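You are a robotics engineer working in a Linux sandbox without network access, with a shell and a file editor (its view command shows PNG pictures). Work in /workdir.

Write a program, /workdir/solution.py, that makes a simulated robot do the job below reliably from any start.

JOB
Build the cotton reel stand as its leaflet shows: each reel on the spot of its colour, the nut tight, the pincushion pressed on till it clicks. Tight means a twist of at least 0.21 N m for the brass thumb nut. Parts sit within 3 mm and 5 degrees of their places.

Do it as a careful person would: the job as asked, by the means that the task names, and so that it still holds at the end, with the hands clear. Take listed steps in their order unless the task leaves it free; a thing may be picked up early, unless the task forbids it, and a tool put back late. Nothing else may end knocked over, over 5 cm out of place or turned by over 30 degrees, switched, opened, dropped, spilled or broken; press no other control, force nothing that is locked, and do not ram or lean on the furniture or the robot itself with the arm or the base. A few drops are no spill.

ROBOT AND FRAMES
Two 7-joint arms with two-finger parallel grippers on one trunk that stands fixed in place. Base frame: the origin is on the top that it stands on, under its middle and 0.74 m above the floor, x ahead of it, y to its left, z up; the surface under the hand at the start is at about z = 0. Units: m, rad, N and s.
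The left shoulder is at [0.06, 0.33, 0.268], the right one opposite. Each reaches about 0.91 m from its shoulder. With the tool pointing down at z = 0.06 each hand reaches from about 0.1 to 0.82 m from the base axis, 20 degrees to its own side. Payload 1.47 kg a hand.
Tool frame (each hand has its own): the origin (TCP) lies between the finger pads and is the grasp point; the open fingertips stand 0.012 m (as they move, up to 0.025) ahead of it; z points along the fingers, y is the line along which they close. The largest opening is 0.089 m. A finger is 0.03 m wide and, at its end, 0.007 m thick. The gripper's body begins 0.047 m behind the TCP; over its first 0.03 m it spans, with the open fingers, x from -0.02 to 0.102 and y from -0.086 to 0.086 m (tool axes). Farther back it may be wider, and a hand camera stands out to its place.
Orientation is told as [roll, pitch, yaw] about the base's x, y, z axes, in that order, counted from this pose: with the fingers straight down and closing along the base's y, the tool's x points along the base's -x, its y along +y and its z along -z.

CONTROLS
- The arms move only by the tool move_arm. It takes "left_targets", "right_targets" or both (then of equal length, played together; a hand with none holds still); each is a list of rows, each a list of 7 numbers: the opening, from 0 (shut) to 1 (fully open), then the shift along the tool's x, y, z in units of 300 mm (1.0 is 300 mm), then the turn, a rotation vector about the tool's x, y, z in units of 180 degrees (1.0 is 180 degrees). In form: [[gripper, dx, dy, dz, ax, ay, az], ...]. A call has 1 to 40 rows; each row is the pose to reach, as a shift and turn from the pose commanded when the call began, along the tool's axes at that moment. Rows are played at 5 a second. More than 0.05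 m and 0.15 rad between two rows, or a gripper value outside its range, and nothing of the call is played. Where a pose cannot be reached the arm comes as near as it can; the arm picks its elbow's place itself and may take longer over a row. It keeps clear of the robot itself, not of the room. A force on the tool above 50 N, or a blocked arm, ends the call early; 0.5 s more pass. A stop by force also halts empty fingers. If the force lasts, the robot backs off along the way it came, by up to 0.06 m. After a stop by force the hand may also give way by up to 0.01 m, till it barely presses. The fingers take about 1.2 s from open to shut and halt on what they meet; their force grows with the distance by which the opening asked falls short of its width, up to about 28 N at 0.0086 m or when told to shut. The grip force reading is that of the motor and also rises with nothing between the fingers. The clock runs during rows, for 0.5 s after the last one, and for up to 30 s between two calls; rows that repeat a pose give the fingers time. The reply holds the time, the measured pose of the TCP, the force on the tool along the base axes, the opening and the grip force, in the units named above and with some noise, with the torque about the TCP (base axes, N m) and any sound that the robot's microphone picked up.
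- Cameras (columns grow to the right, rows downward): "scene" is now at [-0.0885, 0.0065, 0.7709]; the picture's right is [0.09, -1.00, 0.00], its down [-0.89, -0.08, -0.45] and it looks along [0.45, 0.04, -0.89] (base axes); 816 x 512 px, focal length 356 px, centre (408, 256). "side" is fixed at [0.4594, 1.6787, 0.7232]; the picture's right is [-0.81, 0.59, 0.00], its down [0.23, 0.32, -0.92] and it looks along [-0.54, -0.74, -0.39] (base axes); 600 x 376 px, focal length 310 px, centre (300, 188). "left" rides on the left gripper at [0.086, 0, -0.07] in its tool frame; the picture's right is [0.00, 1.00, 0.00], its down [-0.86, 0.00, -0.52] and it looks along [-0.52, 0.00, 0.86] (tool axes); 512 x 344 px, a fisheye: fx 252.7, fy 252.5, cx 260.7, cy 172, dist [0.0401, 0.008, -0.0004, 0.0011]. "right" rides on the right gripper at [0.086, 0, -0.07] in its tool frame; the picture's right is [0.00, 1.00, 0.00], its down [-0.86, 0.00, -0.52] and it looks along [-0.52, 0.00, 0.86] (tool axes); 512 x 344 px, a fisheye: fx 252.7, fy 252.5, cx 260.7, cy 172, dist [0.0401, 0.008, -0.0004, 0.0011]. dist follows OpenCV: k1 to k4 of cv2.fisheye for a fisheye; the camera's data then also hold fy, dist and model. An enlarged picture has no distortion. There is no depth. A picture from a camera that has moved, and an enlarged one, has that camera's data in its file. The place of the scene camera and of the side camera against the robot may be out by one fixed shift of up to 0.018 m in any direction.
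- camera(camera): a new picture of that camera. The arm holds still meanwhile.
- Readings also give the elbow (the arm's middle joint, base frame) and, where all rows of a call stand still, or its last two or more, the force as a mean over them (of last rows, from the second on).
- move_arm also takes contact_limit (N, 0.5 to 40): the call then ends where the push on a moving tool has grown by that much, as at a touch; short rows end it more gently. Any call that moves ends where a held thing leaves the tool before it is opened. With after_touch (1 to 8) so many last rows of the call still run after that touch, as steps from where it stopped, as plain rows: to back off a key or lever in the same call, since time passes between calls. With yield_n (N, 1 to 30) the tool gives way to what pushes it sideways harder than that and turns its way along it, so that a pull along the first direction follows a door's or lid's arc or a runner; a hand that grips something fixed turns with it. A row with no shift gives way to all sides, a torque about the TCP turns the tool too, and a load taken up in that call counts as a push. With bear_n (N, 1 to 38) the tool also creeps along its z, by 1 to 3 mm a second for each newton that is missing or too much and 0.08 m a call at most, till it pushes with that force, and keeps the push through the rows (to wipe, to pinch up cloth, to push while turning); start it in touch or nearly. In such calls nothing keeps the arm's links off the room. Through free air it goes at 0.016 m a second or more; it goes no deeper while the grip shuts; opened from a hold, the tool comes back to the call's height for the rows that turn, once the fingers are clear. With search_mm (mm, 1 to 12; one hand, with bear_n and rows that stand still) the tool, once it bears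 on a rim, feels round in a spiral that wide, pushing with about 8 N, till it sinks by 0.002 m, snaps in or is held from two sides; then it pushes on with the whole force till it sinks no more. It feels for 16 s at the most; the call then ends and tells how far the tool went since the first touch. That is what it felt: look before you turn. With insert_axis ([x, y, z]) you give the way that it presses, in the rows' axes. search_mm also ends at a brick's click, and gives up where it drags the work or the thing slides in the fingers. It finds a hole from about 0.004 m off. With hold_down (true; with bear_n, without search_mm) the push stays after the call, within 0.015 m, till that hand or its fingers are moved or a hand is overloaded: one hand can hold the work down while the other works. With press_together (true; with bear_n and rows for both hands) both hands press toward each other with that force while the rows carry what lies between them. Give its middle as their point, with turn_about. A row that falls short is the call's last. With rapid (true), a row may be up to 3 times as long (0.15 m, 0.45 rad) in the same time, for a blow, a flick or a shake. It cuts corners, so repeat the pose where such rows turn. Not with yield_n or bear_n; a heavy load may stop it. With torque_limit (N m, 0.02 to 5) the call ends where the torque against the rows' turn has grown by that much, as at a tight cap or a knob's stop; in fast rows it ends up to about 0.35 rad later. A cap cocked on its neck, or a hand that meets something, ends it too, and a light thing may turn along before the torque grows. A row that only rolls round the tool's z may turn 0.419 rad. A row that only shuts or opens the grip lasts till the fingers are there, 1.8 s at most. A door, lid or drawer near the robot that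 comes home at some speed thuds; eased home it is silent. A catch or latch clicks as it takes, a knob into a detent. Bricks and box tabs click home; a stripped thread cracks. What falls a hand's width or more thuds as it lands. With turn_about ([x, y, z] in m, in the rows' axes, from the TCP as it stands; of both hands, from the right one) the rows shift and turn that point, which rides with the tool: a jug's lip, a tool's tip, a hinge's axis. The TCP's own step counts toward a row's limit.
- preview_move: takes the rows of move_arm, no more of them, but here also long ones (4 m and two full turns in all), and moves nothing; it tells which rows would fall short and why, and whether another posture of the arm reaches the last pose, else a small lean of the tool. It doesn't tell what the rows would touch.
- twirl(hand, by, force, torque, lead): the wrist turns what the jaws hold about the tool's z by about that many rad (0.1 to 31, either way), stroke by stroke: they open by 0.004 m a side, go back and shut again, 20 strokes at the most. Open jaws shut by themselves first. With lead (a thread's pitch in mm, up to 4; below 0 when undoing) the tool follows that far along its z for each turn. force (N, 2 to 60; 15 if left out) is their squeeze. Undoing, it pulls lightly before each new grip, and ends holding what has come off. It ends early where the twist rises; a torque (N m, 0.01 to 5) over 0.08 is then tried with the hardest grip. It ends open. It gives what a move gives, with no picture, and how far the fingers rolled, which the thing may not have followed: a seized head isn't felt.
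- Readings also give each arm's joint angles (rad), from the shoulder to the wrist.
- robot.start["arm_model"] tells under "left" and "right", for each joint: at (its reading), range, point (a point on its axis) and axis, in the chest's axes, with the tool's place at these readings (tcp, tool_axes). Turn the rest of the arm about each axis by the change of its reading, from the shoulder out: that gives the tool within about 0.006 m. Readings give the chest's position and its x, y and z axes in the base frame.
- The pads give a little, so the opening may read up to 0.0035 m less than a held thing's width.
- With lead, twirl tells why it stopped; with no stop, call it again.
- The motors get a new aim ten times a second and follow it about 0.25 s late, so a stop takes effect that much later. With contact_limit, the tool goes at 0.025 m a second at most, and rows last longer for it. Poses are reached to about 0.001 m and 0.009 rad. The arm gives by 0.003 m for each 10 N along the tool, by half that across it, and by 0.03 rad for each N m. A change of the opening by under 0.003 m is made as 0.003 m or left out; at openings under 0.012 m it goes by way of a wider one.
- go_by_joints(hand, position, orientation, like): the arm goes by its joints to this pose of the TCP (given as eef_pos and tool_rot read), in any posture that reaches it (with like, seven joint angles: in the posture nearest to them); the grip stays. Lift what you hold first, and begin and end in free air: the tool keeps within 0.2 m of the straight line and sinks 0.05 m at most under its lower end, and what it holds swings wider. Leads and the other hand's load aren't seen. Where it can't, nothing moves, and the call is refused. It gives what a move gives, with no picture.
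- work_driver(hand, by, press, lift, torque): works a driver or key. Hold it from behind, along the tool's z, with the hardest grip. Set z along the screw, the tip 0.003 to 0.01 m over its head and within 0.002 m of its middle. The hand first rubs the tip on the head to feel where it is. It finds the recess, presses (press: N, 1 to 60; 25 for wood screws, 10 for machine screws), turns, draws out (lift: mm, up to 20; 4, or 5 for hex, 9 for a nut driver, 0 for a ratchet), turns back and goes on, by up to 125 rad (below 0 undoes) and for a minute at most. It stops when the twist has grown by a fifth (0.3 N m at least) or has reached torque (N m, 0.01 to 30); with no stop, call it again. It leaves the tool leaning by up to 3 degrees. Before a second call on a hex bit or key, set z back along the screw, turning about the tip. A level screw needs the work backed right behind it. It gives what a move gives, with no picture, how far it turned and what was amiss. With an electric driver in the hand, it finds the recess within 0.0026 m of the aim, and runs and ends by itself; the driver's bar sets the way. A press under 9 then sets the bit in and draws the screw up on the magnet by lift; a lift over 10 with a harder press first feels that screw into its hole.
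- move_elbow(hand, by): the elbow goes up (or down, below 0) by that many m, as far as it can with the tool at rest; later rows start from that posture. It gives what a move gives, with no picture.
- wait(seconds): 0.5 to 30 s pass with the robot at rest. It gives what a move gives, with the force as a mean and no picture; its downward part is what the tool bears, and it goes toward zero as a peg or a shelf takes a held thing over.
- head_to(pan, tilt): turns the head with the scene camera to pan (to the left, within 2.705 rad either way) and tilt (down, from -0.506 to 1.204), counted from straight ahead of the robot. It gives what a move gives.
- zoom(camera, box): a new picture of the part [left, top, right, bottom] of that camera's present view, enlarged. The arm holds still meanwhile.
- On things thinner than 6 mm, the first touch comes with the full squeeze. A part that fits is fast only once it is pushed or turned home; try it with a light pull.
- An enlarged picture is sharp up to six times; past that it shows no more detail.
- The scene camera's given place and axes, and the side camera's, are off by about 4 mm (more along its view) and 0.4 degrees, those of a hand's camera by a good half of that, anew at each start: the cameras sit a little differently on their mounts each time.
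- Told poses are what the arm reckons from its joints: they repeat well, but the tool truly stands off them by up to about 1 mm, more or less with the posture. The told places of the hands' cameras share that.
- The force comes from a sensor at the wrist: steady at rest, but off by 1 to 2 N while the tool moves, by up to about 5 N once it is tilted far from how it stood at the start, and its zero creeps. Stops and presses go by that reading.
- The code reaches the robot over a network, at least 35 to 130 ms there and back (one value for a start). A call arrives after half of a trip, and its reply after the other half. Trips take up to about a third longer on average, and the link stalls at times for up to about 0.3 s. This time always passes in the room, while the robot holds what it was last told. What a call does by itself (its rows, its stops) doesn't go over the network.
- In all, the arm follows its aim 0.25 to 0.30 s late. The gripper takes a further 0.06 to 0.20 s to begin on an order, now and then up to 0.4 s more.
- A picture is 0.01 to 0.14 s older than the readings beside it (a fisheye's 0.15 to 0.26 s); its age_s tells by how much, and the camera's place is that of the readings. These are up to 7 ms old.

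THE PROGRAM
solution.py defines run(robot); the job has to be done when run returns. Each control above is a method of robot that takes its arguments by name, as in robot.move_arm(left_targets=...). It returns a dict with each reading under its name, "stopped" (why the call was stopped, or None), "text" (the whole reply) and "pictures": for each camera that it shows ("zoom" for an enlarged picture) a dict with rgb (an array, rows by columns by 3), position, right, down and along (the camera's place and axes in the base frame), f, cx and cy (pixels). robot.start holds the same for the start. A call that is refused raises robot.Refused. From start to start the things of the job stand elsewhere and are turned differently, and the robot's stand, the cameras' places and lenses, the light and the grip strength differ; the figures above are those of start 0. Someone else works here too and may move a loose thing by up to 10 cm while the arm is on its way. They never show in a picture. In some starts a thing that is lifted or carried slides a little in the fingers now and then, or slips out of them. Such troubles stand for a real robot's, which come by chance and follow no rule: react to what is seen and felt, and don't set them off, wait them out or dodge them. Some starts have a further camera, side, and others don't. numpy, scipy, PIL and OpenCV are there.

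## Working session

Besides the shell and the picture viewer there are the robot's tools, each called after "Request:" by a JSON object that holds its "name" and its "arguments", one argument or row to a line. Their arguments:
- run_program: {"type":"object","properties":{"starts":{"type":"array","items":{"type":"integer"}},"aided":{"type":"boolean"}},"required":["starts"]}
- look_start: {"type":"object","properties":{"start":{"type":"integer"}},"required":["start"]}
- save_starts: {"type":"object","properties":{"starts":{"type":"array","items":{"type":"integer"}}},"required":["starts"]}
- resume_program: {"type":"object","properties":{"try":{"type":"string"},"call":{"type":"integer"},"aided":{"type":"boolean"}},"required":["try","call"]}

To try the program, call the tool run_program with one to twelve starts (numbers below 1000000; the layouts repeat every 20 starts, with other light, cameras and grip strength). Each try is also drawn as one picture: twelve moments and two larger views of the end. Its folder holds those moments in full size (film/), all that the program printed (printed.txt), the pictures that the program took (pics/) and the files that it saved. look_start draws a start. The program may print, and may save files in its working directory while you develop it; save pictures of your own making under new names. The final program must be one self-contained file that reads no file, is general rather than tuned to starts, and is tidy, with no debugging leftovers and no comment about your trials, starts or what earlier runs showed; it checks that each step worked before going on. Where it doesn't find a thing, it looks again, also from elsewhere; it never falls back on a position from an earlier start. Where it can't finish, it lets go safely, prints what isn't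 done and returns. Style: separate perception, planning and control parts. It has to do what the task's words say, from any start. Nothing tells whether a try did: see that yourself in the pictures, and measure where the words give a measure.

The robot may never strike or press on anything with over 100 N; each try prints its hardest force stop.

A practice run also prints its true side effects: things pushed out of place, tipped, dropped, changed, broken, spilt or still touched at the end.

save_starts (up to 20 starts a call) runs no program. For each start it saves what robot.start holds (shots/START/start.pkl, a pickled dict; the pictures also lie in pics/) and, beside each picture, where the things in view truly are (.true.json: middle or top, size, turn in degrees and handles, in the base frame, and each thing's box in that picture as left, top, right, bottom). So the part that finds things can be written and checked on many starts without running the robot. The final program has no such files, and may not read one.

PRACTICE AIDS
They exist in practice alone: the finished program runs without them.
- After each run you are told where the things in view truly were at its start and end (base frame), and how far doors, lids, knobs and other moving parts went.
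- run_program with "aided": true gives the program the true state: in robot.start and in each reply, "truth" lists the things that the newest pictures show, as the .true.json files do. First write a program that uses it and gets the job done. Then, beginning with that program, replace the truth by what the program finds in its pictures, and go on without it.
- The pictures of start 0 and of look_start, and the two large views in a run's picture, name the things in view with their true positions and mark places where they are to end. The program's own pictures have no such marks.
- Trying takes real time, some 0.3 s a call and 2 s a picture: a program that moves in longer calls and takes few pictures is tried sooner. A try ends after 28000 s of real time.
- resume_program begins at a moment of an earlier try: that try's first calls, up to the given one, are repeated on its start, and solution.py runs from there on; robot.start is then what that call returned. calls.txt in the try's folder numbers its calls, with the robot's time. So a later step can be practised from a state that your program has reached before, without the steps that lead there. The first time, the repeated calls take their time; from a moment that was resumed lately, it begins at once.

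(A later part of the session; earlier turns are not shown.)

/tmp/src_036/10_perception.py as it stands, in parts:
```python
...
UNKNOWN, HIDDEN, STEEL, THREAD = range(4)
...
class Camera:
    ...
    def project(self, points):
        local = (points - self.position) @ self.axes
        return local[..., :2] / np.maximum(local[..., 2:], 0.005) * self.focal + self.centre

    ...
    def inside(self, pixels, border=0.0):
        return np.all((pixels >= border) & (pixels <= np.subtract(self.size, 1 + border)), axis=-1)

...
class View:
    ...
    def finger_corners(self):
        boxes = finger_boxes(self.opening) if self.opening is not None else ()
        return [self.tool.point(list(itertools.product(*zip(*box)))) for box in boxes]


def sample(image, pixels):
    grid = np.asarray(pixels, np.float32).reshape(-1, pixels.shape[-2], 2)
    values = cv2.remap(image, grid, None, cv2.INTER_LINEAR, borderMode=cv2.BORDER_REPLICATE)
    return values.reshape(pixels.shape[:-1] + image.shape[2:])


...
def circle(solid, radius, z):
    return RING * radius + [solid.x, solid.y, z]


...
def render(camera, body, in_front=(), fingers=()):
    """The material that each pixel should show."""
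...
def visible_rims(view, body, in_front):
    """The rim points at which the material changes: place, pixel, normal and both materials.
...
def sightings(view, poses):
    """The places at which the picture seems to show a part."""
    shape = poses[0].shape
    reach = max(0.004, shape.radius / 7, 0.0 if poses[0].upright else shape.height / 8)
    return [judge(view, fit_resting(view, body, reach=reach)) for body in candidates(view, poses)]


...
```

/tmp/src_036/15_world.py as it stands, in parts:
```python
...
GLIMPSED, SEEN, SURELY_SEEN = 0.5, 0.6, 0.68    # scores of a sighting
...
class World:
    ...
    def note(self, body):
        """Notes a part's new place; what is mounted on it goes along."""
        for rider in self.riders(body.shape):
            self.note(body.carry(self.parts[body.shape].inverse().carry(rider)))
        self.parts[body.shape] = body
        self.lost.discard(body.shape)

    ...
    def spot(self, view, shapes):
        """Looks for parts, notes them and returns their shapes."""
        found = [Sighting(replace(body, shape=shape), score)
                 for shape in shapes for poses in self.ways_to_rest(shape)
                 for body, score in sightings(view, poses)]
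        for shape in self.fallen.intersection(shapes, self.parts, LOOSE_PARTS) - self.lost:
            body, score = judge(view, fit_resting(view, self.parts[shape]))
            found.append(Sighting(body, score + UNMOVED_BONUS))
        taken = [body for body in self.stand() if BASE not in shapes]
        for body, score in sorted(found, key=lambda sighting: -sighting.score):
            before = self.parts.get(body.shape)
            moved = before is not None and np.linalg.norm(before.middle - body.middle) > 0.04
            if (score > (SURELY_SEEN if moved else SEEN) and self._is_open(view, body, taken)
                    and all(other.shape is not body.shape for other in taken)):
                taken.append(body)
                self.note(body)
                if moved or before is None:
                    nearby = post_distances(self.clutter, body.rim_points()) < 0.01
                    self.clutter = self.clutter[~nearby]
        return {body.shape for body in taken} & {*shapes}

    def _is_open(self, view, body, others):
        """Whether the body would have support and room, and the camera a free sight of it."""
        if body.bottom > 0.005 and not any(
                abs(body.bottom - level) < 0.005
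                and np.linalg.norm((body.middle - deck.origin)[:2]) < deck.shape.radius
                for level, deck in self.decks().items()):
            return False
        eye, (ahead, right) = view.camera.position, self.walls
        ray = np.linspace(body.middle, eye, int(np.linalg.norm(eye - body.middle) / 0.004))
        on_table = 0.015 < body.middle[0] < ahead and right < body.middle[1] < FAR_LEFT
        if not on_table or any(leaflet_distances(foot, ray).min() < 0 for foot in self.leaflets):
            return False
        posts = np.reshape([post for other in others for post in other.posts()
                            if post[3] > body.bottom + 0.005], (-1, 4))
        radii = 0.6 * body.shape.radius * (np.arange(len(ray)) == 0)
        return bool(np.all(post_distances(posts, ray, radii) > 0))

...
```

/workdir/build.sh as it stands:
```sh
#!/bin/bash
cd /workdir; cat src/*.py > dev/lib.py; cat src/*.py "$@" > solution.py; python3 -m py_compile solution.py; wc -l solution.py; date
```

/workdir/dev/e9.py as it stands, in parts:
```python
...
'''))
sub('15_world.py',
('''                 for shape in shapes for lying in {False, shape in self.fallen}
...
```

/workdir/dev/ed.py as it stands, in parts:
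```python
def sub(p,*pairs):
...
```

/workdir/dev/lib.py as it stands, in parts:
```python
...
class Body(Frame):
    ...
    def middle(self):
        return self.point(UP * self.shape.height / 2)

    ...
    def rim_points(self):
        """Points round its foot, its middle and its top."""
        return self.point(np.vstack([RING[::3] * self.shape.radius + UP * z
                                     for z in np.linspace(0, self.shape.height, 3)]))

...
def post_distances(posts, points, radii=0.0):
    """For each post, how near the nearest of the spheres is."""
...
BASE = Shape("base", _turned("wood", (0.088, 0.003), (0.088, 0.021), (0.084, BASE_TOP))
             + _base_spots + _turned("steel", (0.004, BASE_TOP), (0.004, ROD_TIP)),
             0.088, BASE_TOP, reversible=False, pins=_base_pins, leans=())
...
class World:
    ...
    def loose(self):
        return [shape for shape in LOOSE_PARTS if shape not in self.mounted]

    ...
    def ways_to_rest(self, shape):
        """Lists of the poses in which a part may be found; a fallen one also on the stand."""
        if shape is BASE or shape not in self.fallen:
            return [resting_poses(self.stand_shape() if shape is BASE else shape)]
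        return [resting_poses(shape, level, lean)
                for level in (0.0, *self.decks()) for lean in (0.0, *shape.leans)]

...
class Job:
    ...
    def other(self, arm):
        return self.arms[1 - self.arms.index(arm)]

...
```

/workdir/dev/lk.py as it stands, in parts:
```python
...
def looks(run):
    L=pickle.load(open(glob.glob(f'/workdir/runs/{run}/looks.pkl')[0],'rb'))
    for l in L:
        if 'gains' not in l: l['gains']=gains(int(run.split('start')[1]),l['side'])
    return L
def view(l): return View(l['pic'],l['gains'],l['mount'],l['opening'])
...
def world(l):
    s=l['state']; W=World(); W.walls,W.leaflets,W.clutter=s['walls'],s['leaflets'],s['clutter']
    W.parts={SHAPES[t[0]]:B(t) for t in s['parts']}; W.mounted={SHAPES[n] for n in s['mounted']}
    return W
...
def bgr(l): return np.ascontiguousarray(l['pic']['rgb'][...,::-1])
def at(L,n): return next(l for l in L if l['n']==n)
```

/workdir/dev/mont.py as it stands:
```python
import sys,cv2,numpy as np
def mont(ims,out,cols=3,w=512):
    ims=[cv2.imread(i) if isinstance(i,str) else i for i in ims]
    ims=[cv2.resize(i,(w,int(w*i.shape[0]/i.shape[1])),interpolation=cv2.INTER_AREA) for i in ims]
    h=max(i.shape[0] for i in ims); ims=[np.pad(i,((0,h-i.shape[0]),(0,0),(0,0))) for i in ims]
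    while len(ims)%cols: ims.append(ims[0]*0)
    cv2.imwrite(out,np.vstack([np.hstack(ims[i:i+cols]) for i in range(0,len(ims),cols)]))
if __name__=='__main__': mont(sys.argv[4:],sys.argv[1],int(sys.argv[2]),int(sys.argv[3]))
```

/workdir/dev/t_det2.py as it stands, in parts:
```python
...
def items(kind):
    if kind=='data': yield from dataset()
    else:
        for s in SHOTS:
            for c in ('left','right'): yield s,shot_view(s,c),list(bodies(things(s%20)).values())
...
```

```bash
cd /workdir; grep -n "MISHAP\|== \|grasp" runs/040_start208/trace.txt | cut -c1-160 | sed -n 1,60p; cat dev/lk.py; cat dev/t_v.py
```

```text
4:[ 69  123.8] == mount column
5:[ 75  136.6] grasp left tilt -0.0 yaw -120 [0.4817 0.2391 0.    ]
14:[100  186.1] == mount red reel
15:[103  190.9] grasp left tilt -0.0 yaw 90 [0.4015 0.3822 0.    ]
22:[127  224.6] == mount orange reel
23:[133  232.5] grasp left tilt -0.0 yaw -150 [ 0.2899  0.1493 -0.    ]
30:[156  264.3] == mount yellow reel
31:[162  273.6] grasp left tilt -0.3 yaw -60 [ 0.2806  0.3533 -0.    ]
38:[181  307.3] == mount green reel
39:[187  315.8] grasp left tilt -0.0 yaw 120 [ 0.4151  0.1136 -0.    ]
46:[208  345.6] == mount blue reel
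47:[211  362.2] grasp right tilt -0.3 yaw 0 [ 0.1951 -0.2053 -0.    ]
54:[235  399.1] == mount purple reel
55:[241  408.0] grasp left tilt -0.0 yaw 45 [ 0.4768  0.0862 -0.    ]
62:[259  433.2] == mount upper tier
63:[265  440.8] grasp right tilt -0.0 yaw 135 [ 0.4239 -0.1957  0.    ]
76:[310  505.6] == mount small white reel
77:[317  515.1] grasp right tilt -0.0 yaw -165 [ 0.259  -0.1491  0.    ]
84:[338  540.9] == mount small black reel
85:[344  549.2] grasp left tilt -0.0 yaw 15 [0.4788 0.0879 0.    ]
86:[345  549.2] !! MISHAP the small black reel is not where it was
87:[349  557.3] == mount small black reel
88:[349  557.3] == search ['small black reel']
89:[370  610.1] grasp right tilt -0.0 yaw -105 [ 0.4062 -0.3181  0.    ]
96:[391  638.7] == mount small pink reel
97:[400  649.2] grasp left tilt -0.0 yaw 90 [0.2016 0.0699 0.    ]
104:[421  675.2] == mount thumb nut
105:[424  679.9] grasp right tilt -0.0 yaw -90 [ 0.4113 -0.3738  0.    ]
120:[476  902.8] == mount pincushion
121:[485  924.9] grasp right tilt -0.3 yaw 135 [ 0.1257 -0.1227  0.    ]
from sv import *
from mont import mont
def looks(run):
    L=pickle.load(open(glob.glob(f'/workdir/runs/{run}/looks.pkl')[0],'rb'))
    for l in L:
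        if 'gains' not in l: l['gains']=gains(int(run.split('start')[1]),l['side'])
    return L
def view(l): return View(l['pic'],l['gains'],l['mount'],l['opening'])
def B(t): return t and Body(t[1],t[2],SHAPES[t[0]])
def world(l):
    s=l['state']; W=World(); W.walls,W.leaflets,W.clutter=s['walls'],s['leaflets'],s['clutter']
    W.parts={SHAPES[t[0]]:B(t) for t in s['parts']}; W.mounted={SHAPES[n] for n in s['mounted']}
    return W
def held(l): return B(l['state']['held'][l['side']=='right'])
def truth(l): return {NAMES[t['name']]:t for t in l['truth'] if t['name'] in NAMES}
def tbody(t): 
    sh=NAMES[t['name']]; return Body(np.array([*t['centre'][:2],t['foot_top_z'][0]]),turn(UP*np.radians(t['yaw'])),sh)
def bgr(l): return np.ascontiguousarray(l['pic']['rgb'][...,::-1])
def at(L,n): return next(l for l in L if l['n']==n)
from lk import *
import sys
ims=[]
for a in sys.argv[1:]:
    run,n,name=a.split(':'); l=at(looks(run),int(n)); v=view(l); W=world(l)
    sh=next(s for s in SHAPES.values() if name in s.name); b=W.parts[sh]
    im=bgr(l).copy()
    for u in visible_rims(v,b,())[1]: cv2.circle(im,tuple(np.int32(u*16)),16,(0,255,0),-1,shift=4)
    cv2.putText(im,a,(2,14),0,.5,(0,255,255)); ims.append(im)
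mont(ims,'/tmp/m.png',3,460)
```

```bash
cd /workdir/dev; cat > t_q.py <<'EOF'
from lk import *
import sys
# every change of a loose part's believed place by more than 3 cm between looks that is not a carry
for run in sys.argv[1:]:
    try: L=looks(run)
    except Exception as e: continue
    prev=None
    for l in L:
        W=world(l)
        if prev is not None:
            P=world(prev)
            for s,b in W.parts.items():
                if s in P.parts and s not in W.mounted and s is not BASE:
                    d=np.linalg.norm(b.middle-P.parts[s].middle)
                    if d>0.04 and prev['tag']=='grasp':
                        print(run,prev['n'],prev['tag'],s.name,P.parts[s].middle.round(3),'->',b.middle.round(3),round(d,3))
        prev=l
EOF
python3 t_q.py $(cd ../runs; ls -d 025_* 026_* 027_* 030_* 036_* 040_*) 2>&1 | cut -c1-150
```

```text
025_start60 117 grasp red reel [0.538 0.308 0.022] -> [0.48  0.228 0.022] 0.099
025_start63 196 grasp orange reel [0.345 0.131 0.022] -> [0.266 0.157 0.022] 0.083
026_start69 190 grasp green reel [0.456 0.384 0.022] -> [0.457 0.306 0.022] 0.078
027_start72 76 grasp thumb nut [ 0.405 -0.31   0.007] -> [0.305 0.22  0.007] 0.54
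027_start72 402 grasp thumb nut [0.305 0.22  0.007] -> [ 0.405 -0.31   0.007] 0.54
030_start76 383 grasp thumb nut [ 0.147 -0.237  0.007] -> [ 0.19  -0.265  0.007] 0.051
030_start78 206 grasp green reel [0.485 0.143 0.022] -> [0.483 0.224 0.022] 0.081
036_start205 164 grasp orange reel [0.465 0.033 0.022] -> [ 0.432 -0.014  0.022] 0.057
040_start208 76 grasp small black reel [ 0.406 -0.318  0.016] -> [0.479 0.088 0.016] 0.413
040_start208 345 grasp small black reel [0.479 0.088 0.016] -> [ 0.406 -0.318  0.016] 0.412
040_start212 83 grasp thumb nut [ 0.404 -0.311  0.007] -> [0.305 0.22  0.007] 0.54
040_start212 397 grasp thumb nut [0.305 0.22  0.007] -> [ 0.403 -0.311  0.007] 0.54
040_start213 149 grasp orange reel [0.312 0.218 0.022] -> [0.247 0.255 0.022] 0.075
040_start215 189 grasp thumb nut [ 0.53  -0.217  0.007] -> [0.407 0.419 0.007] 0.648
040_start215 472 grasp thumb nut [0.407 0.419 0.007] -> [ 0.528 -0.216  0.014] 0.647
```

```bash
cd /workdir; ./build.sh >/dev/null; cd dev; cat > t_q2.py <<'EOF'
from lk import *
ims=[]
for run,n,name in [('027_start72',76,'thumb nut'),('040_start208',76,'small black reel'),('040_start212',83,'thumb nut'),('040_start215',189,'thumb nut')]:
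    l=at(looks(run),n); v=view(l); W=world(l); im=bgr(l).copy()
    for s in W.loose():
        for poses in W.ways_to_rest(s):
            for b,sc in sightings(v,poses):
                if sc>0.55:
                    d=np.linalg.norm(b.middle-W.parts[s].middle)
                    print(run,s.name,round(sc,2),b.middle.round(3),round(d,3))
                    if s.name==name and sc>0.6:
                        for u in visible_rims(v,b,())[1]: cv2.circle(im,tuple(np.int32(u*16)),16,(0,255,0),-1,shift=4)
    ims.append(im)
mont(ims,'/tmp/m.png',4,380)
EOF
python3 t_q2.py; grep -n "def sightings" -A48 ../src/10_perception.py; grep -n "def judge" -A22 ../src/10_perception.py;  grep -n "def resemblance" -A44 ../src/10_perception.py
```

```text
027_start72 column 0.99 [0.373 0.374 0.04 ] 0.001
027_start72 orange reel 0.96 [0.432 0.359 0.022] 0.0
027_start72 green reel 0.88 [0.29  0.325 0.022] 0.001
027_start72 thumb nut 0.76 [0.305 0.22  0.007] 0.54
027_start72 thumb nut 0.57 [0.307 0.218 0.007] 0.538
040_start208 column 0.98 [0.482 0.241 0.04 ] 0.002
040_start208 green reel 0.63 [0.415 0.114 0.022] 0.002
040_start208 green reel 0.62 [0.415 0.114 0.022] 0.002
040_start208 small black reel 0.79 [0.479 0.088 0.016] 0.413
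040_start212 column 0.99 [0.373 0.374 0.04 ] 0.002
040_start212 column 0.74 [0.374 0.375 0.04 ] 0.001
040_start212 orange reel 0.95 [0.432 0.358 0.022] 0.002
040_start212 orange reel 0.94 [0.432 0.358 0.022] 0.002
040_start212 green reel 0.89 [0.29  0.325 0.022] 0.001
040_start212 thumb nut 0.79 [0.305 0.22  0.007] 0.54
040_start215 orange reel 0.94 [0.522 0.359 0.022] 0.0
040_start215 purple reel 0.83 [0.334 0.293 0.022] 0.002
040_start215 thumb nut 0.76 [0.407 0.419 0.007] 0.648
493:def sightings(view, poses):
494-    """The places at which the picture seems to show a part."""
495-    shape = poses[0].shape
496-    reach = max(0.004, shape.radius / 7, 0.0 if poses[0].upright else shape.height / 8)
497-    return [judge(view, fit_resting(view, body, reach=reach)) for body in candidates(view, poses)]
498-
499-
500-# ---- The room ------------------------------------------------------------------------
501-
502-FAR_LEFT = 0.8                                  # the y beyond which the table is of no concern
503-
504-
505-def edge_score(view, image, inner, outer, step):
506-    """For each row of point pairs, the share in which the image is higher at the inner point."""
507-    pixels = [view.camera.project(points) for points in (inner, outer)]
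508-    seen = view.camera.inside(pixels[0]) & view.camera.inside(pixels[1])
509-    rise = sample(image, pixels[0]) - sample(image, pixels[1])
510-    return (np.clip(rise / step, -1, 1) * seen).mean(-1)
511-
512-
513-def blueness(view):
514-    return cv2.GaussianBlur(view.log[..., 2] - view.log[..., 0], (0, 0), 0.8)
515-
516-
517-def find_wall(view, outward, along):
518-    """How far off, in this direction, the blue table ends at a wall; None if it isn't seen."""
519-    distances = np.arange(0.45, 1.0, 0.004)
520-    line = distances[:, None, None] * outward + along
521-    scores = edge_score(view, blueness(view), line - 0.012 * outward, line + 0.012 * outward, 0.2)
522-    scores = np.convolve(scores, np.ones(5) / 5, "same")
523-    strong = np.flatnonzero(scores > max(0.1, 0.45 * scores.max()))
524-    if not len(strong):
525-        return None
526-    last = strong[strong > strong[-1] - 8]
527-    return float(distances[last[scores[last].argmax()]])
528-
529-
530-def find_walls(view):
531-    """The x of the wall ahead and the y of the wall to the right."""
532-    x, y = np.eye(3)[:2]
533-    right = find_wall(view, -y, np.linspace(-0.05, 0.7, 100)[:, None] * x)
534-    if right is None:
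535-        return None
536-    ahead = find_wall(view, x, (np.linspace(0.0, 1.3, 130)[:, None] - right) * y)
537-    return None if ahead is None else (ahead, -right)
538-
539-
540-def leaflet_points(across, up):
541-    """Points on a leaflet whose foot's middle is at the origin; up runs from 0 to 1."""
487:def judge(view, fit, in_front=(), alone=True):
488-    """A score from 0 to 1 for a fit, by its colours and its edges."""
489-    colours = float(resemblance(view, fit.body, in_front=in_front, alone=alone)[0, 0])
490-    return Sighting(fit.body, colours ** 0.7 * fit.support ** 0.3)
491-
492-
493-def sightings(view, poses):
494-    """The places at which the picture seems to show a part."""
495-    shape = poses[0].shape
496-    reach = max(0.004, shape.radius / 7, 0.0 if poses[0].upright else shape.height / 8)
497-    return [judge(view, fit_resting(view, body, reach=reach)) for body in candidates(view, poses)]
498-
499-
500-# ---- The room ------------------------------------------------------------------------
501-
502-FAR_LEFT = 0.8                                  # the y beyond which the table is of no concern
503-
504-
505-def edge_score(view, image, inner, outer, step):
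506-    """For each row of point pairs, the share in which the image is higher at the inner point."""
507-    pixels = [view.camera.project(points) for points in (inner, outer)]
508-    seen = view.camera.inside(pixels[0]) & view.camera.inside(pixels[1])
509-    rise = sample(image, pixels[0]) - sample(image, pixels[1])
203:def resemblance(view, body, factor=1, reach=0, in_front=(), alone=True):
204-    """How well the picture shows the body, from 0 to 1, at each shift of up to reach pixels.
205-
206-    Every material has to be where the body has it and, for a body that stands alone, not in
207-    the band round it.
208-    """
209-    camera = view.camera.shrunk(factor)
210-    band = max(2, round(0.3 * min(body.shape.radius, 0.03) / camera.pixel_size(body.middle)))
211-    corner, size = frame_round(camera, body, band + 1)
212-    nothing = np.zeros((2 * reach + 1, 2 * reach + 1), np.float32)
213-    if size.max() > 1200:
214-        return nothing
215-    labels = render(camera.window(corner, size), body, in_front,
216-                    view.finger_corners() if reach == 0 else ())
217-
218-    def mean_over(mask, material):
219-        mask = np.float32(mask / mask.sum())
220-        patch = cut(view.likeness(material, factor), corner - reach, size + 2 * reach)
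221-        if reach == 0:
222-            return (patch * mask).sum(keepdims=True)
223-        return cv2.matchTemplate(patch, mask, cv2.TM_CCORR)
224-
225-    depths = {MATERIALS[m]: cv2.distanceTransform(np.uint8(labels == m), cv2.DIST_L2, 3).clip(0, 4)
226-              for m in np.unique(labels) if m > THREAD and (labels == m).sum() >= 6}
227-    if not depths:
228-        return nothing
229-    terms = [mean_over(depth ** 2, material) for material, depth in depths.items()]
230-    weights = [(0.4 if material == "bore" else 1.0) * min(1.0, depth[depth > 0].mean() / 2.5) ** 2
231-               for material, depth in depths.items()]
232-    weights = list(np.divide(weights, max(weights)))
233-    own = ((labels > HIDDEN) & (labels != STEEL)).astype(np.uint8)
234-    grown = [cv2.dilate(own, cv2.getStructuringElement(cv2.MORPH_ELLIPSE, (2 * k + 1,) * 2))
235-             for k in (1, band + 1)]
236-    around = (grown[1] > grown[0]) & (labels == UNKNOWN)
237-    if alone and around.any():
238-        vivid = [material for material in depths if material not in ("white", *DARK_MATERIALS)]
239-        if body.shape.pins:
240-            vivid = ["wood"]
241-        spill = sum(mean_over(around, material) for material in vivid
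242-                    if material != "wood" or body.bottom < BASE_TOP / 2)
243-        terms.append(1 - 1.5 * spill)
244-        weights.append(1.5)
245-    logs = [w * np.log(np.clip(t, 0.02, 1)) for w, t in zip(weights, terms)]
246-    return np.exp(sum(logs) / sum(weights))
247-
```

View /tmp/m.png

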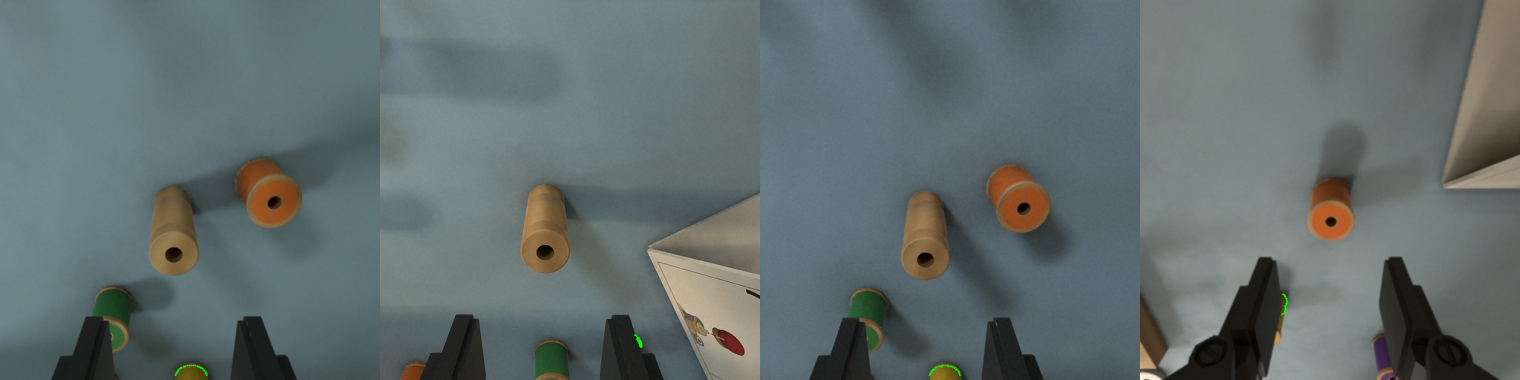

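```bash
cd /workdir; sed -n 118,202p src/10_perception.py; sed -n 248,345p src/10_perception.py
```

```text
    def _compare(self, material):
        if material in DARK_MATERIALS:
            return np.clip((0.72 - self._relative_brightness()) / 0.25, 0, 1)
        table = paint_likeness(chromaticity(TABLE_PAINT), material)
        result = np.clip((paint_likeness(self.chroma, material) - table) / (1 - table), 0, 1)
        if material == "white":
            result *= np.clip((self._relative_brightness() - 0.35) / 0.25, 0, 1)
        return result

    def _relative_brightness(self):
        """Brightness against the brightest nearby, which shadows change little."""
        brightness = self.rgb.max(-1)
        reach = 2 * int(0.045 * self.camera.focal / (1 if self.opening is not None else 5)) + 1
        smooth = cv2.blur(brightness, (3, 3))
        return brightness / (cv2.dilate(smooth, np.ones((reach, reach), np.uint8)) + 1)

    def finger_corners(self):
        boxes = finger_boxes(self.opening) if self.opening is not None else ()
        return [self.tool.point(list(itertools.product(*zip(*box)))) for box in boxes]


def sample(image, pixels):
    grid = np.asarray(pixels, np.float32).reshape(-1, pixels.shape[-2], 2)
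    values = cv2.remap(image, grid, None, cv2.INTER_LINEAR, borderMode=cv2.BORDER_REPLICATE)
    return values.reshape(pixels.shape[:-1] + image.shape[2:])


# ---- Drawing a part as a camera would see it -----------------------------------------

def circle(solid, radius, z):
    return RING * radius + [solid.x, solid.y, z]


def fill_hull(canvas, camera, points, value):
    pixels = np.clip(camera.project(points), -4000, 4000)
    cv2.fillConvexPoly(canvas, cv2.convexHull(np.int32(np.round(pixels * 16))), value, shift=4)


def draw(canvas, camera, body, material=None):
    """Paints the body's materials, or all of it in one material, from far to near."""
    body = body.facing(camera.position)
    eye = (camera.position - body.origin) @ body.axes[:, 2]
    facing = [s for s in body.shape.solids if s.z0 < s.z1 or (eye > s.z1 if s.z1 else eye < 0)]
    for solid in sorted(facing, key=lambda s: -abs((s.z0 + s.z1) / 2 - eye)):
        rims = np.vstack([circle(solid, solid.r0, solid.z0), circle(solid, solid.r1, solid.z1)])
        fill_hull(canvas, camera, body.point(rims), MATERIALS.index(material or solid.material))


def render(camera, body, in_front=(), fingers=()):
    """The material that each pixel should show."""
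    canvas = np.zeros(camera.size[::-1], np.uint8)
    draw(canvas, camera, body)
    for other in in_front:
        draw(canvas, camera, other, "hidden")
    for corners in fingers:
        fill_hull(canvas, camera, corners, HIDDEN)
    return canvas


def frame_round(camera, body, border):
    """Corner and size of the box of pixels that holds the body."""
    rims = [circle(s, r, z)[::4] for s in body.shape.solids if s.material != "steel"
            for r, z in ((s.r0, s.z0), (s.r1, s.z1))]
    pixels = np.clip(camera.project(body.point(np.vstack(rims))), -1500, 2500)
    corner = np.floor(pixels.min(0) - border).astype(int)
    return corner, np.ceil(pixels.max(0) + border).astype(int) - corner


def cut(image, corner, size, outside=0.0):
    """A box of the image, filled up where it lies outside."""
    result = np.full((size[1], size[0]), outside, image.dtype)
    low, high = np.maximum(corner, 0), np.minimum(corner + size, image.shape[1::-1])
    if np.all(high > low):
        a, b = low - corner, high - corner
        result[a[1]:b[1], a[0]:b[0]] = image[low[1]:high[1], low[0]:high[0]]
    return result


# ---- Finding a part by its colours ---------------------------------------------------

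class Sighting(NamedTuple):
    body: Body
    score: float



def best_match(view, poses, pixel, factor, reach):
    """The score and the place of the pose that the picture shows best within reach of a pixel."""
    camera, best = view.camera.shrunk(factor), Sighting(None, 0.0)
    for pose in poses:
        anchor = camera.on_level(pixel, pose.middle[2])
        if anchor is None or not (-0.15 < anchor[0] < 0.9 and abs(anchor[1]) < 1.0):
            break
        scores = resemblance(view, pose.shifted(anchor - pose.middle), factor, reach)
        _, score, _, peak = cv2.minMaxLoc(scores)
        middle = camera.on_level(np.add(pixel, peak) - reach, pose.middle[2])
        if score > best.score and middle is not None:
            best = Sighting(pose.shifted(middle - pose.middle), score)
    return best


def candidates(view, poses, count=4):
    """The likeliest places of a part. poses lists the ways in which it may rest."""
    shape = poses[0].shape
    ahead = view.camera.on_level(np.divide(view.camera.size, 2), 0.0)
    pixel = view.camera.pixel_size(ahead) if ahead is not None else 0.001
    factor = max(1, round(max(shape.radius / 16, 0.0011) / pixel))
    camera, reach = view.camera.shrunk(factor), 24
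    materials = {solid.material for solid in shape.solids} & {*PAINTS, "black"}
    if shape is CUSHION:
        materials.remove("wood")                # it is hidden from above
    paints = [view.likeness(material, factor) > 0.5 for material in materials]
    found = []
    for cell in itertools.product(*(range(reach, s + reach, 2 * reach) for s in camera.size)):
        near = np.s_[max(cell[1] - 2 * reach, 0):cell[1] + 2 * reach,
                     max(cell[0] - 2 * reach, 0):cell[0] + 2 * reach]
        if sum(np.count_nonzero(paint[near]) < 6 for paint in paints) <= len(paints) // 3:
            found.append(best_match(view, poses, cell, factor, reach))
    best = []
    for body, score in sorted(found, key=lambda sighting: -sighting.score):
        if score > 0.3 and len(best) < count and all(
                np.linalg.norm(body.middle - other.middle) > shape.radius for other in best):
            centred = best_match(view, poses, camera.project(body.middle), factor, reach // 3)
            best.append(centred.body or body)
    return best


# ---- Measuring a part by its edges ---------------------------------------------------

class Edges(NamedTuple):
    """Points on a part's rims, with where the picture shows each of them."""
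    local: np.ndarray
    pixels: np.ndarray
    normals: np.ndarray
    weights: np.ndarray

    def misses(self, camera, body):
        return ((camera.project(body.point(self.local)) - self.pixels) * self.normals).sum(1)


def side_lines(solid, eye):
    """Points on the two lines in which an eye, given in the part's frame, sees its sides."""
    bearing = np.arctan2(eye[1], eye[0])
    aside = np.arccos(min(solid.r0 / (np.hypot(*eye[:2]) + 1e-9), 1.0))
    return [solid.r0 * heading(bearing + way * aside) + UP * z
            for way in (-1, 1) for z in np.arange(solid.z0 + 0.002, solid.z1 - 0.001, 0.002)]


def visible_rims(view, body, in_front):
    """The rim points at which the material changes: place, pixel, normal and both materials.

    The base's own rim is rounded and is left out. The sides of a lying part count as rims.
    """
    solids = [s for s in body.shape.solids if s.material != "steel" and s.r0 < BASE.radius]
    rims = {(s.x, s.y, r, z): circle(s, r, z) for s in solids
            for r, z in ((s.r0, s.z0), (s.r1, s.z1))
            if not any(lid.z0 == z < lid.z1 and lid.r0 > r and s.z0 < z for lid in solids)}
    sides = [point for s in solids if s.r0 == s.r1 and not body.upright
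             for point in side_lines(s, body.inverse().point(view.camera.position))]
    local = np.vstack([*rims.values(), *sides])
    tangents = np.vstack([np.cross(UP, RING)] * len(rims) + [UP] * len(sides))
    camera = view.camera
    pixels = camera.project(body.point(local))
    normals = (camera.project(body.point(local + 1e-4 * tangents)) - pixels)[:, ::-1] * [1, -1]
    normals /= np.linalg.norm(normals, axis=1, keepdims=True) + 1e-12
    labels = render(camera, body, in_front, view.finger_corners())
    at = np.round([pixels - 1.6 * normals, pixels + 1.6 * normals]).astype(int)
    at = np.clip(at, 0, np.subtract(camera.size, 1))
    before, after = both = labels[at[..., 1], at[..., 0]]
    keep = (before != after) & camera.inside(pixels, 4) & ~np.isin(both, (HIDDEN, STEEL)).any(0)
    return local[keep], pixels[keep], normals[keep], before[keep], after[keep]


def measure_edges(view, body, reach, in_front=()):
    """Looks up to reach metres across each rim for a step between the expected materials."""
    local, pixels, normals, before, after = visible_rims(view, body, in_front)
    if len(local) < 12:
        return None
    span = int(np.clip(reach / view.camera.pixel_size(body.middle), 2, 60))
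    offsets = np.arange(-span - 2.5, span + 2.6, 0.5)
    lines = pixels[:, None] + offsets[:, None] * normals[:, None]
    colours = sample(view.log, lines)
    step = colours[:, 6:-4] - colours[:, 4:-6]
```

```bash
cd /workdir/dev; python3 - <<'EOF'
from ed import sub
sub('10_perception.py',
('''def frame_round(camera, body, border):''','''def visible_share(view, body):
    """The share of a body that is neither beyond the picture's edge nor behind a finger."""
    pixels = view.camera.project(body.rim_points())
    hidden = np.float32(render(view.camera, body, fingers=view.finger_corners()) == HIDDEN)
    return np.mean(view.camera.inside(pixels) & (sample(hidden, pixels) < 0.5))


def frame_round(camera, body, border):'''))
EOF
cd ..; ./build.sh >/dev/null; cd dev; cat > t_q2.py <<'EOF'
from lk import *
import sys
rows=[]
for run in sys.argv[1:]:
    try: L=looks(run)
    except Exception: continue
    for l,nx in zip(L,L[1:]):
        if l['tag'] not in ('grasp','sweep','calibrate'): continue
        v=view(l); P=world(l); W=world(nx)
        for s,b in W.parts.items():
            if s in P.parts and s not in W.mounted and (s is not BASE or l['tag']=='calibrate'):
                d=np.linalg.norm(b.middle-P.parts[s].middle)
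                if d>1e-6:
                    centre=np.linalg.norm(v.camera.project(b.middle)/v.camera.size-0.5)<0.15
                    rows.append((run,l['n'],l['tag'],s.name,round(d,4),round(visible_share(v,b),2),centre))
import collections
for tag in ('grasp','calibrate','sweep'):
  for c in (True,False):
    x=[r[5] for r in rows if r[2]==tag and r[6]==c]
    print(tag,c,len(x),np.histogram(x,[0,.1,.2,.3,.4,.5,.6,.7,.8,.9,1.01])[0])
print([r for r in rows if r[6] and r[5]<0.7])
for r in rows:
    if r[4]>0.008 and r[2]=='grasp': print(r)
EOF
python3 t_q2.py $(cd ../runs; ls -d 025_* 026_* 027_* 030_* 036_* 040_*) 2>&1 | cut -c1-600
```

```text
grasp True 439 [  0   0   0   0   0   0   2   0   7 430]
grasp False 407 [ 13   5  14  12  21  24  30  41  33 214]
calibrate True 242 [  0   0   0   0   0   0   0   0  11 231]
calibrate False 429 [390   3   4   4   5   3   3   5   1  11]
sweep True 0 [0 0 0 0 0 0 0 0 0 0]
sweep False 22 [ 0  0  0  0  0  0  2  1  3 16]
[('027_start72', 288, 'grasp', 'upper tier', np.float64(0.0003), np.float64(0.67), np.True_), ('040_start212', 284, 'grasp', 'upper tier', np.float64(0.0006), np.float64(0.62), np.True_)]
('025_start60', 117, 'grasp', 'red reel', np.float64(0.0989), np.float64(1.0), np.False_)
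('025_start63', 196, 'grasp', 'orange reel', np.float64(0.0834), np.float64(1.0), np.False_)
('026_start69', 190, 'grasp', 'green reel', np.float64(0.0775), np.float64(1.0), np.False_)
('027_start72', 76, 'grasp', 'thumb nut', np.float64(0.5397), np.float64(0.52), np.False_)
('027_start72', 402, 'grasp', 'thumb nut', np.float64(0.5399), np.float64(0.0), np.False_)
('030_start76', 383, 'grasp', 'thumb nut', np.float64(0.0513), np.float64(0.83), np.False_)
('030_start78', 206, 'grasp', 'green reel', np.float64(0.081), np.float64(1.0), np.False_)
('036_start205', 164, 'grasp', 'orange reel', np.float64(0.057), np.float64(1.0), np.False_)
('040_start208', 76, 'grasp', 'small black reel', np.float64(0.4126), np.float64(0.08), np.False_)
('040_start208', 345, 'grasp', 'small black reel', np.float64(0.4125), np.float64(0.0), np.False_)
('040_start212', 83, 'grasp', 'thumb nut', np.float64(0.5404), np.float64(0.52), np.False_)
('040_start212', 397, 'grasp', 'thumb nut', np.float64(0.5403), np.float64(0.0), np.False_)
('040_start213', 149, 'grasp', 'orange reel', np.float64(0.0753), np.float64(1.0), np.False_)
('040_start215', 189, 'grasp', 'thumb nut', np.float64(0.6481), np.float64(0.27), np.False_)
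('040_start215', 472, 'grasp', 'thumb nut', np.float64(0.6471), np.float64(0.0), np.False_)
('040_start216', 209, 'grasp', 'thumb nut', np.float64(0.0113), np.float64(0.44), np.False_)
('040_start216', 366, 'grasp', 'thumb nut', np.float64(0.0116), np.float64(1.0), np.True_)
```

```bash
cd /workdir/dev; python3 - <<'EOF'
from ed import sub
sub('15_world.py',
(('        for body, score in sorted(found, key=lambda sighting: -sighting.score):','        return {body.shape for body in taken}'),
'''        for body, score in sorted(found, key=lambda sighting: -sighting.score):
            if (self._is_convincing(view, body, score) and self._is_open(view, body, taken)
                    and all(other.shape is not body.shape for other in taken)):
                if self._is_elsewhere(body):
                    nearby = post_distances(self.clutter, body.rim_points()) < 0.01
                    self.clutter = self.clutter[~nearby]
                taken.append(body)
                self.note(body)
'''),
('''    def _is_open(self, view, body, others):''','''    def _is_elsewhere(self, body):
        """Whether a body is at a place where its part was not known to be."""
        before = self.parts.get(body.shape)
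        return before is None or np.linalg.norm(before.middle - body.middle) > 0.04

    def _is_convincing(self, view, body, score):
        """At a new place a part has to show nearly whole: a sliver may be one of another part."""
        if not self._is_elsewhere(body):
            return score > SEEN
        least = SURELY_SEEN if body.shape in self.parts else SEEN
        return score > least and visible_share(view, body) > 0.75

    def _is_open(self, view, body, others):'''))
EOF
cd ..; ./build.sh; python3 dev/lint.py; cd dev; cat > t_q3.py <<'EOF'
from lk import *
for run,n in [('027_start72',76),('040_start208',76),('040_start212',83),('040_start215',189),('025_start60',117),('025_start63',196),('030_start76',383),('036_start205',164),('040_start213',149)]:
    l=at(looks(run),n); v=view(l); W=world(l); P=dict(W.parts)
    W.spot(v,W.loose())
    print(run,[(s.name,round(float(np.linalg.norm(b.middle-P[s].middle)),3)) for s,b in W.parts.items() if np.linalg.norm(b.middle-P[s].middle)>0.004])
EOF
python3 t_q3.py; grep "MISHAP\|== \|grasp " ../runs/040_start215/trace.txt | tail -16 | cut -c1-170; grep -B3 -A12 "not between" ../runs/040_start213/trace.txt | cut -c1-170
```

```text
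2407 solution.py
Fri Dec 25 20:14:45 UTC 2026
unused def run 2399
long function resemblance 43
[]
027_start72 []
040_start208 []
040_start212 []
040_start215 []
025_start60 [('red reel', 0.099)]
025_start63 [('orange reel', 0.083)]
030_start76 [('thumb nut', 0.051)]
036_start205 [('orange reel', 0.057)]
040_start213 [('orange reel', 0.075)]
[393  684.0] grasp left tilt -0.0 yaw -120 [ 0.291  -0.2816  0.    ]
[411  709.6] == mount small black reel
[420  734.8] grasp left tilt -0.6 yaw -105 [ 0.1389  0.1897 -0.    ]
[444  765.1] == mount small pink reel
[447  769.6] grasp right tilt -0.0 yaw 180 [ 0.3637 -0.3147  0.    ]
[468  796.3] == mount thumb nut
[471  801.3] grasp left tilt -0.0 yaw 150 [0.4066 0.4195 0.    ]
[472  801.3] !! MISHAP the thumb nut is not where it was
[475  806.1] == mount thumb nut
[475  806.1] == search ['thumb nut']
[499  841.1] grasp left tilt 0.6 yaw -31 [ 0.5338 -0.2197  0.0136]
[500  841.1] !! MISHAP the thumb nut rests another way up than it seemed
[504  854.1] == mount thumb nut
[510  862.0] grasp right tilt -0.0 yaw 90 [ 0.5276 -0.2163  0.    ]
[547 1086.3] == mount pincushion
[550 1092.1] grasp right tilt -0.0 yaw 90 [ 0.6203 -0.2468 -0.    ]
[128  232.8] == mount orange reel
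[134  240.7] grasp left tilt -0.0 yaw -120 [ 0.3112  0.2191 -0.    ]
[138  246.7]     measure orange r sup 0.01 n 249 d [3.4, -2.8, 0.0] rot [0.0, 0.0, 0.0]
[138  246.7] !! MISHAP the orange reel is not between the fingers
[142  253.7] == mount orange reel
[148  261.4] grasp left tilt -0.0 yaw -120 [ 0.3122  0.2179 -0.    ]
[149  261.4] !! MISHAP things round the orange reel have moved
[153  269.8] == mount orange reel
[159  284.1] grasp left tilt -0.3 yaw -75 [ 0.2467  0.255  -0.    ]
[163  289.2]     measure orange r sup 0.92 n 260 d [-0.0, 0.2, -0.0] rot [0.0, 0.0, 0.0]
[165  290.9]     measure orange r sup 0.88 n 217 d [0.1, -0.1, 0.0] rot [0.0, 0.0, 0.0]
[170  303.5]     line_up orange r sup 0.66 n 228 d [-0.9, 0.0, 0.6] rot [0.0, -0.1, 0.0]
[170  303.5]     track base sup 0.8 n 557 d [-0.6, -0.4, 0.0] rot [0.0, 0.0, -0.3]
[175  310.1]     confirm orange r sup 0.91 n 280 d [0.2, -0.0, -0.2] rot [0.0, 0.0, 0.0]
[175  310.1]     judge 0.96
[178  318.1] == mount yellow reel
```

```bash
cd /workdir; ./build.sh dev/log.py; cp -r src /tmp/src_041
```

```text
2487 solution.py
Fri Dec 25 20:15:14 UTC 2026
```

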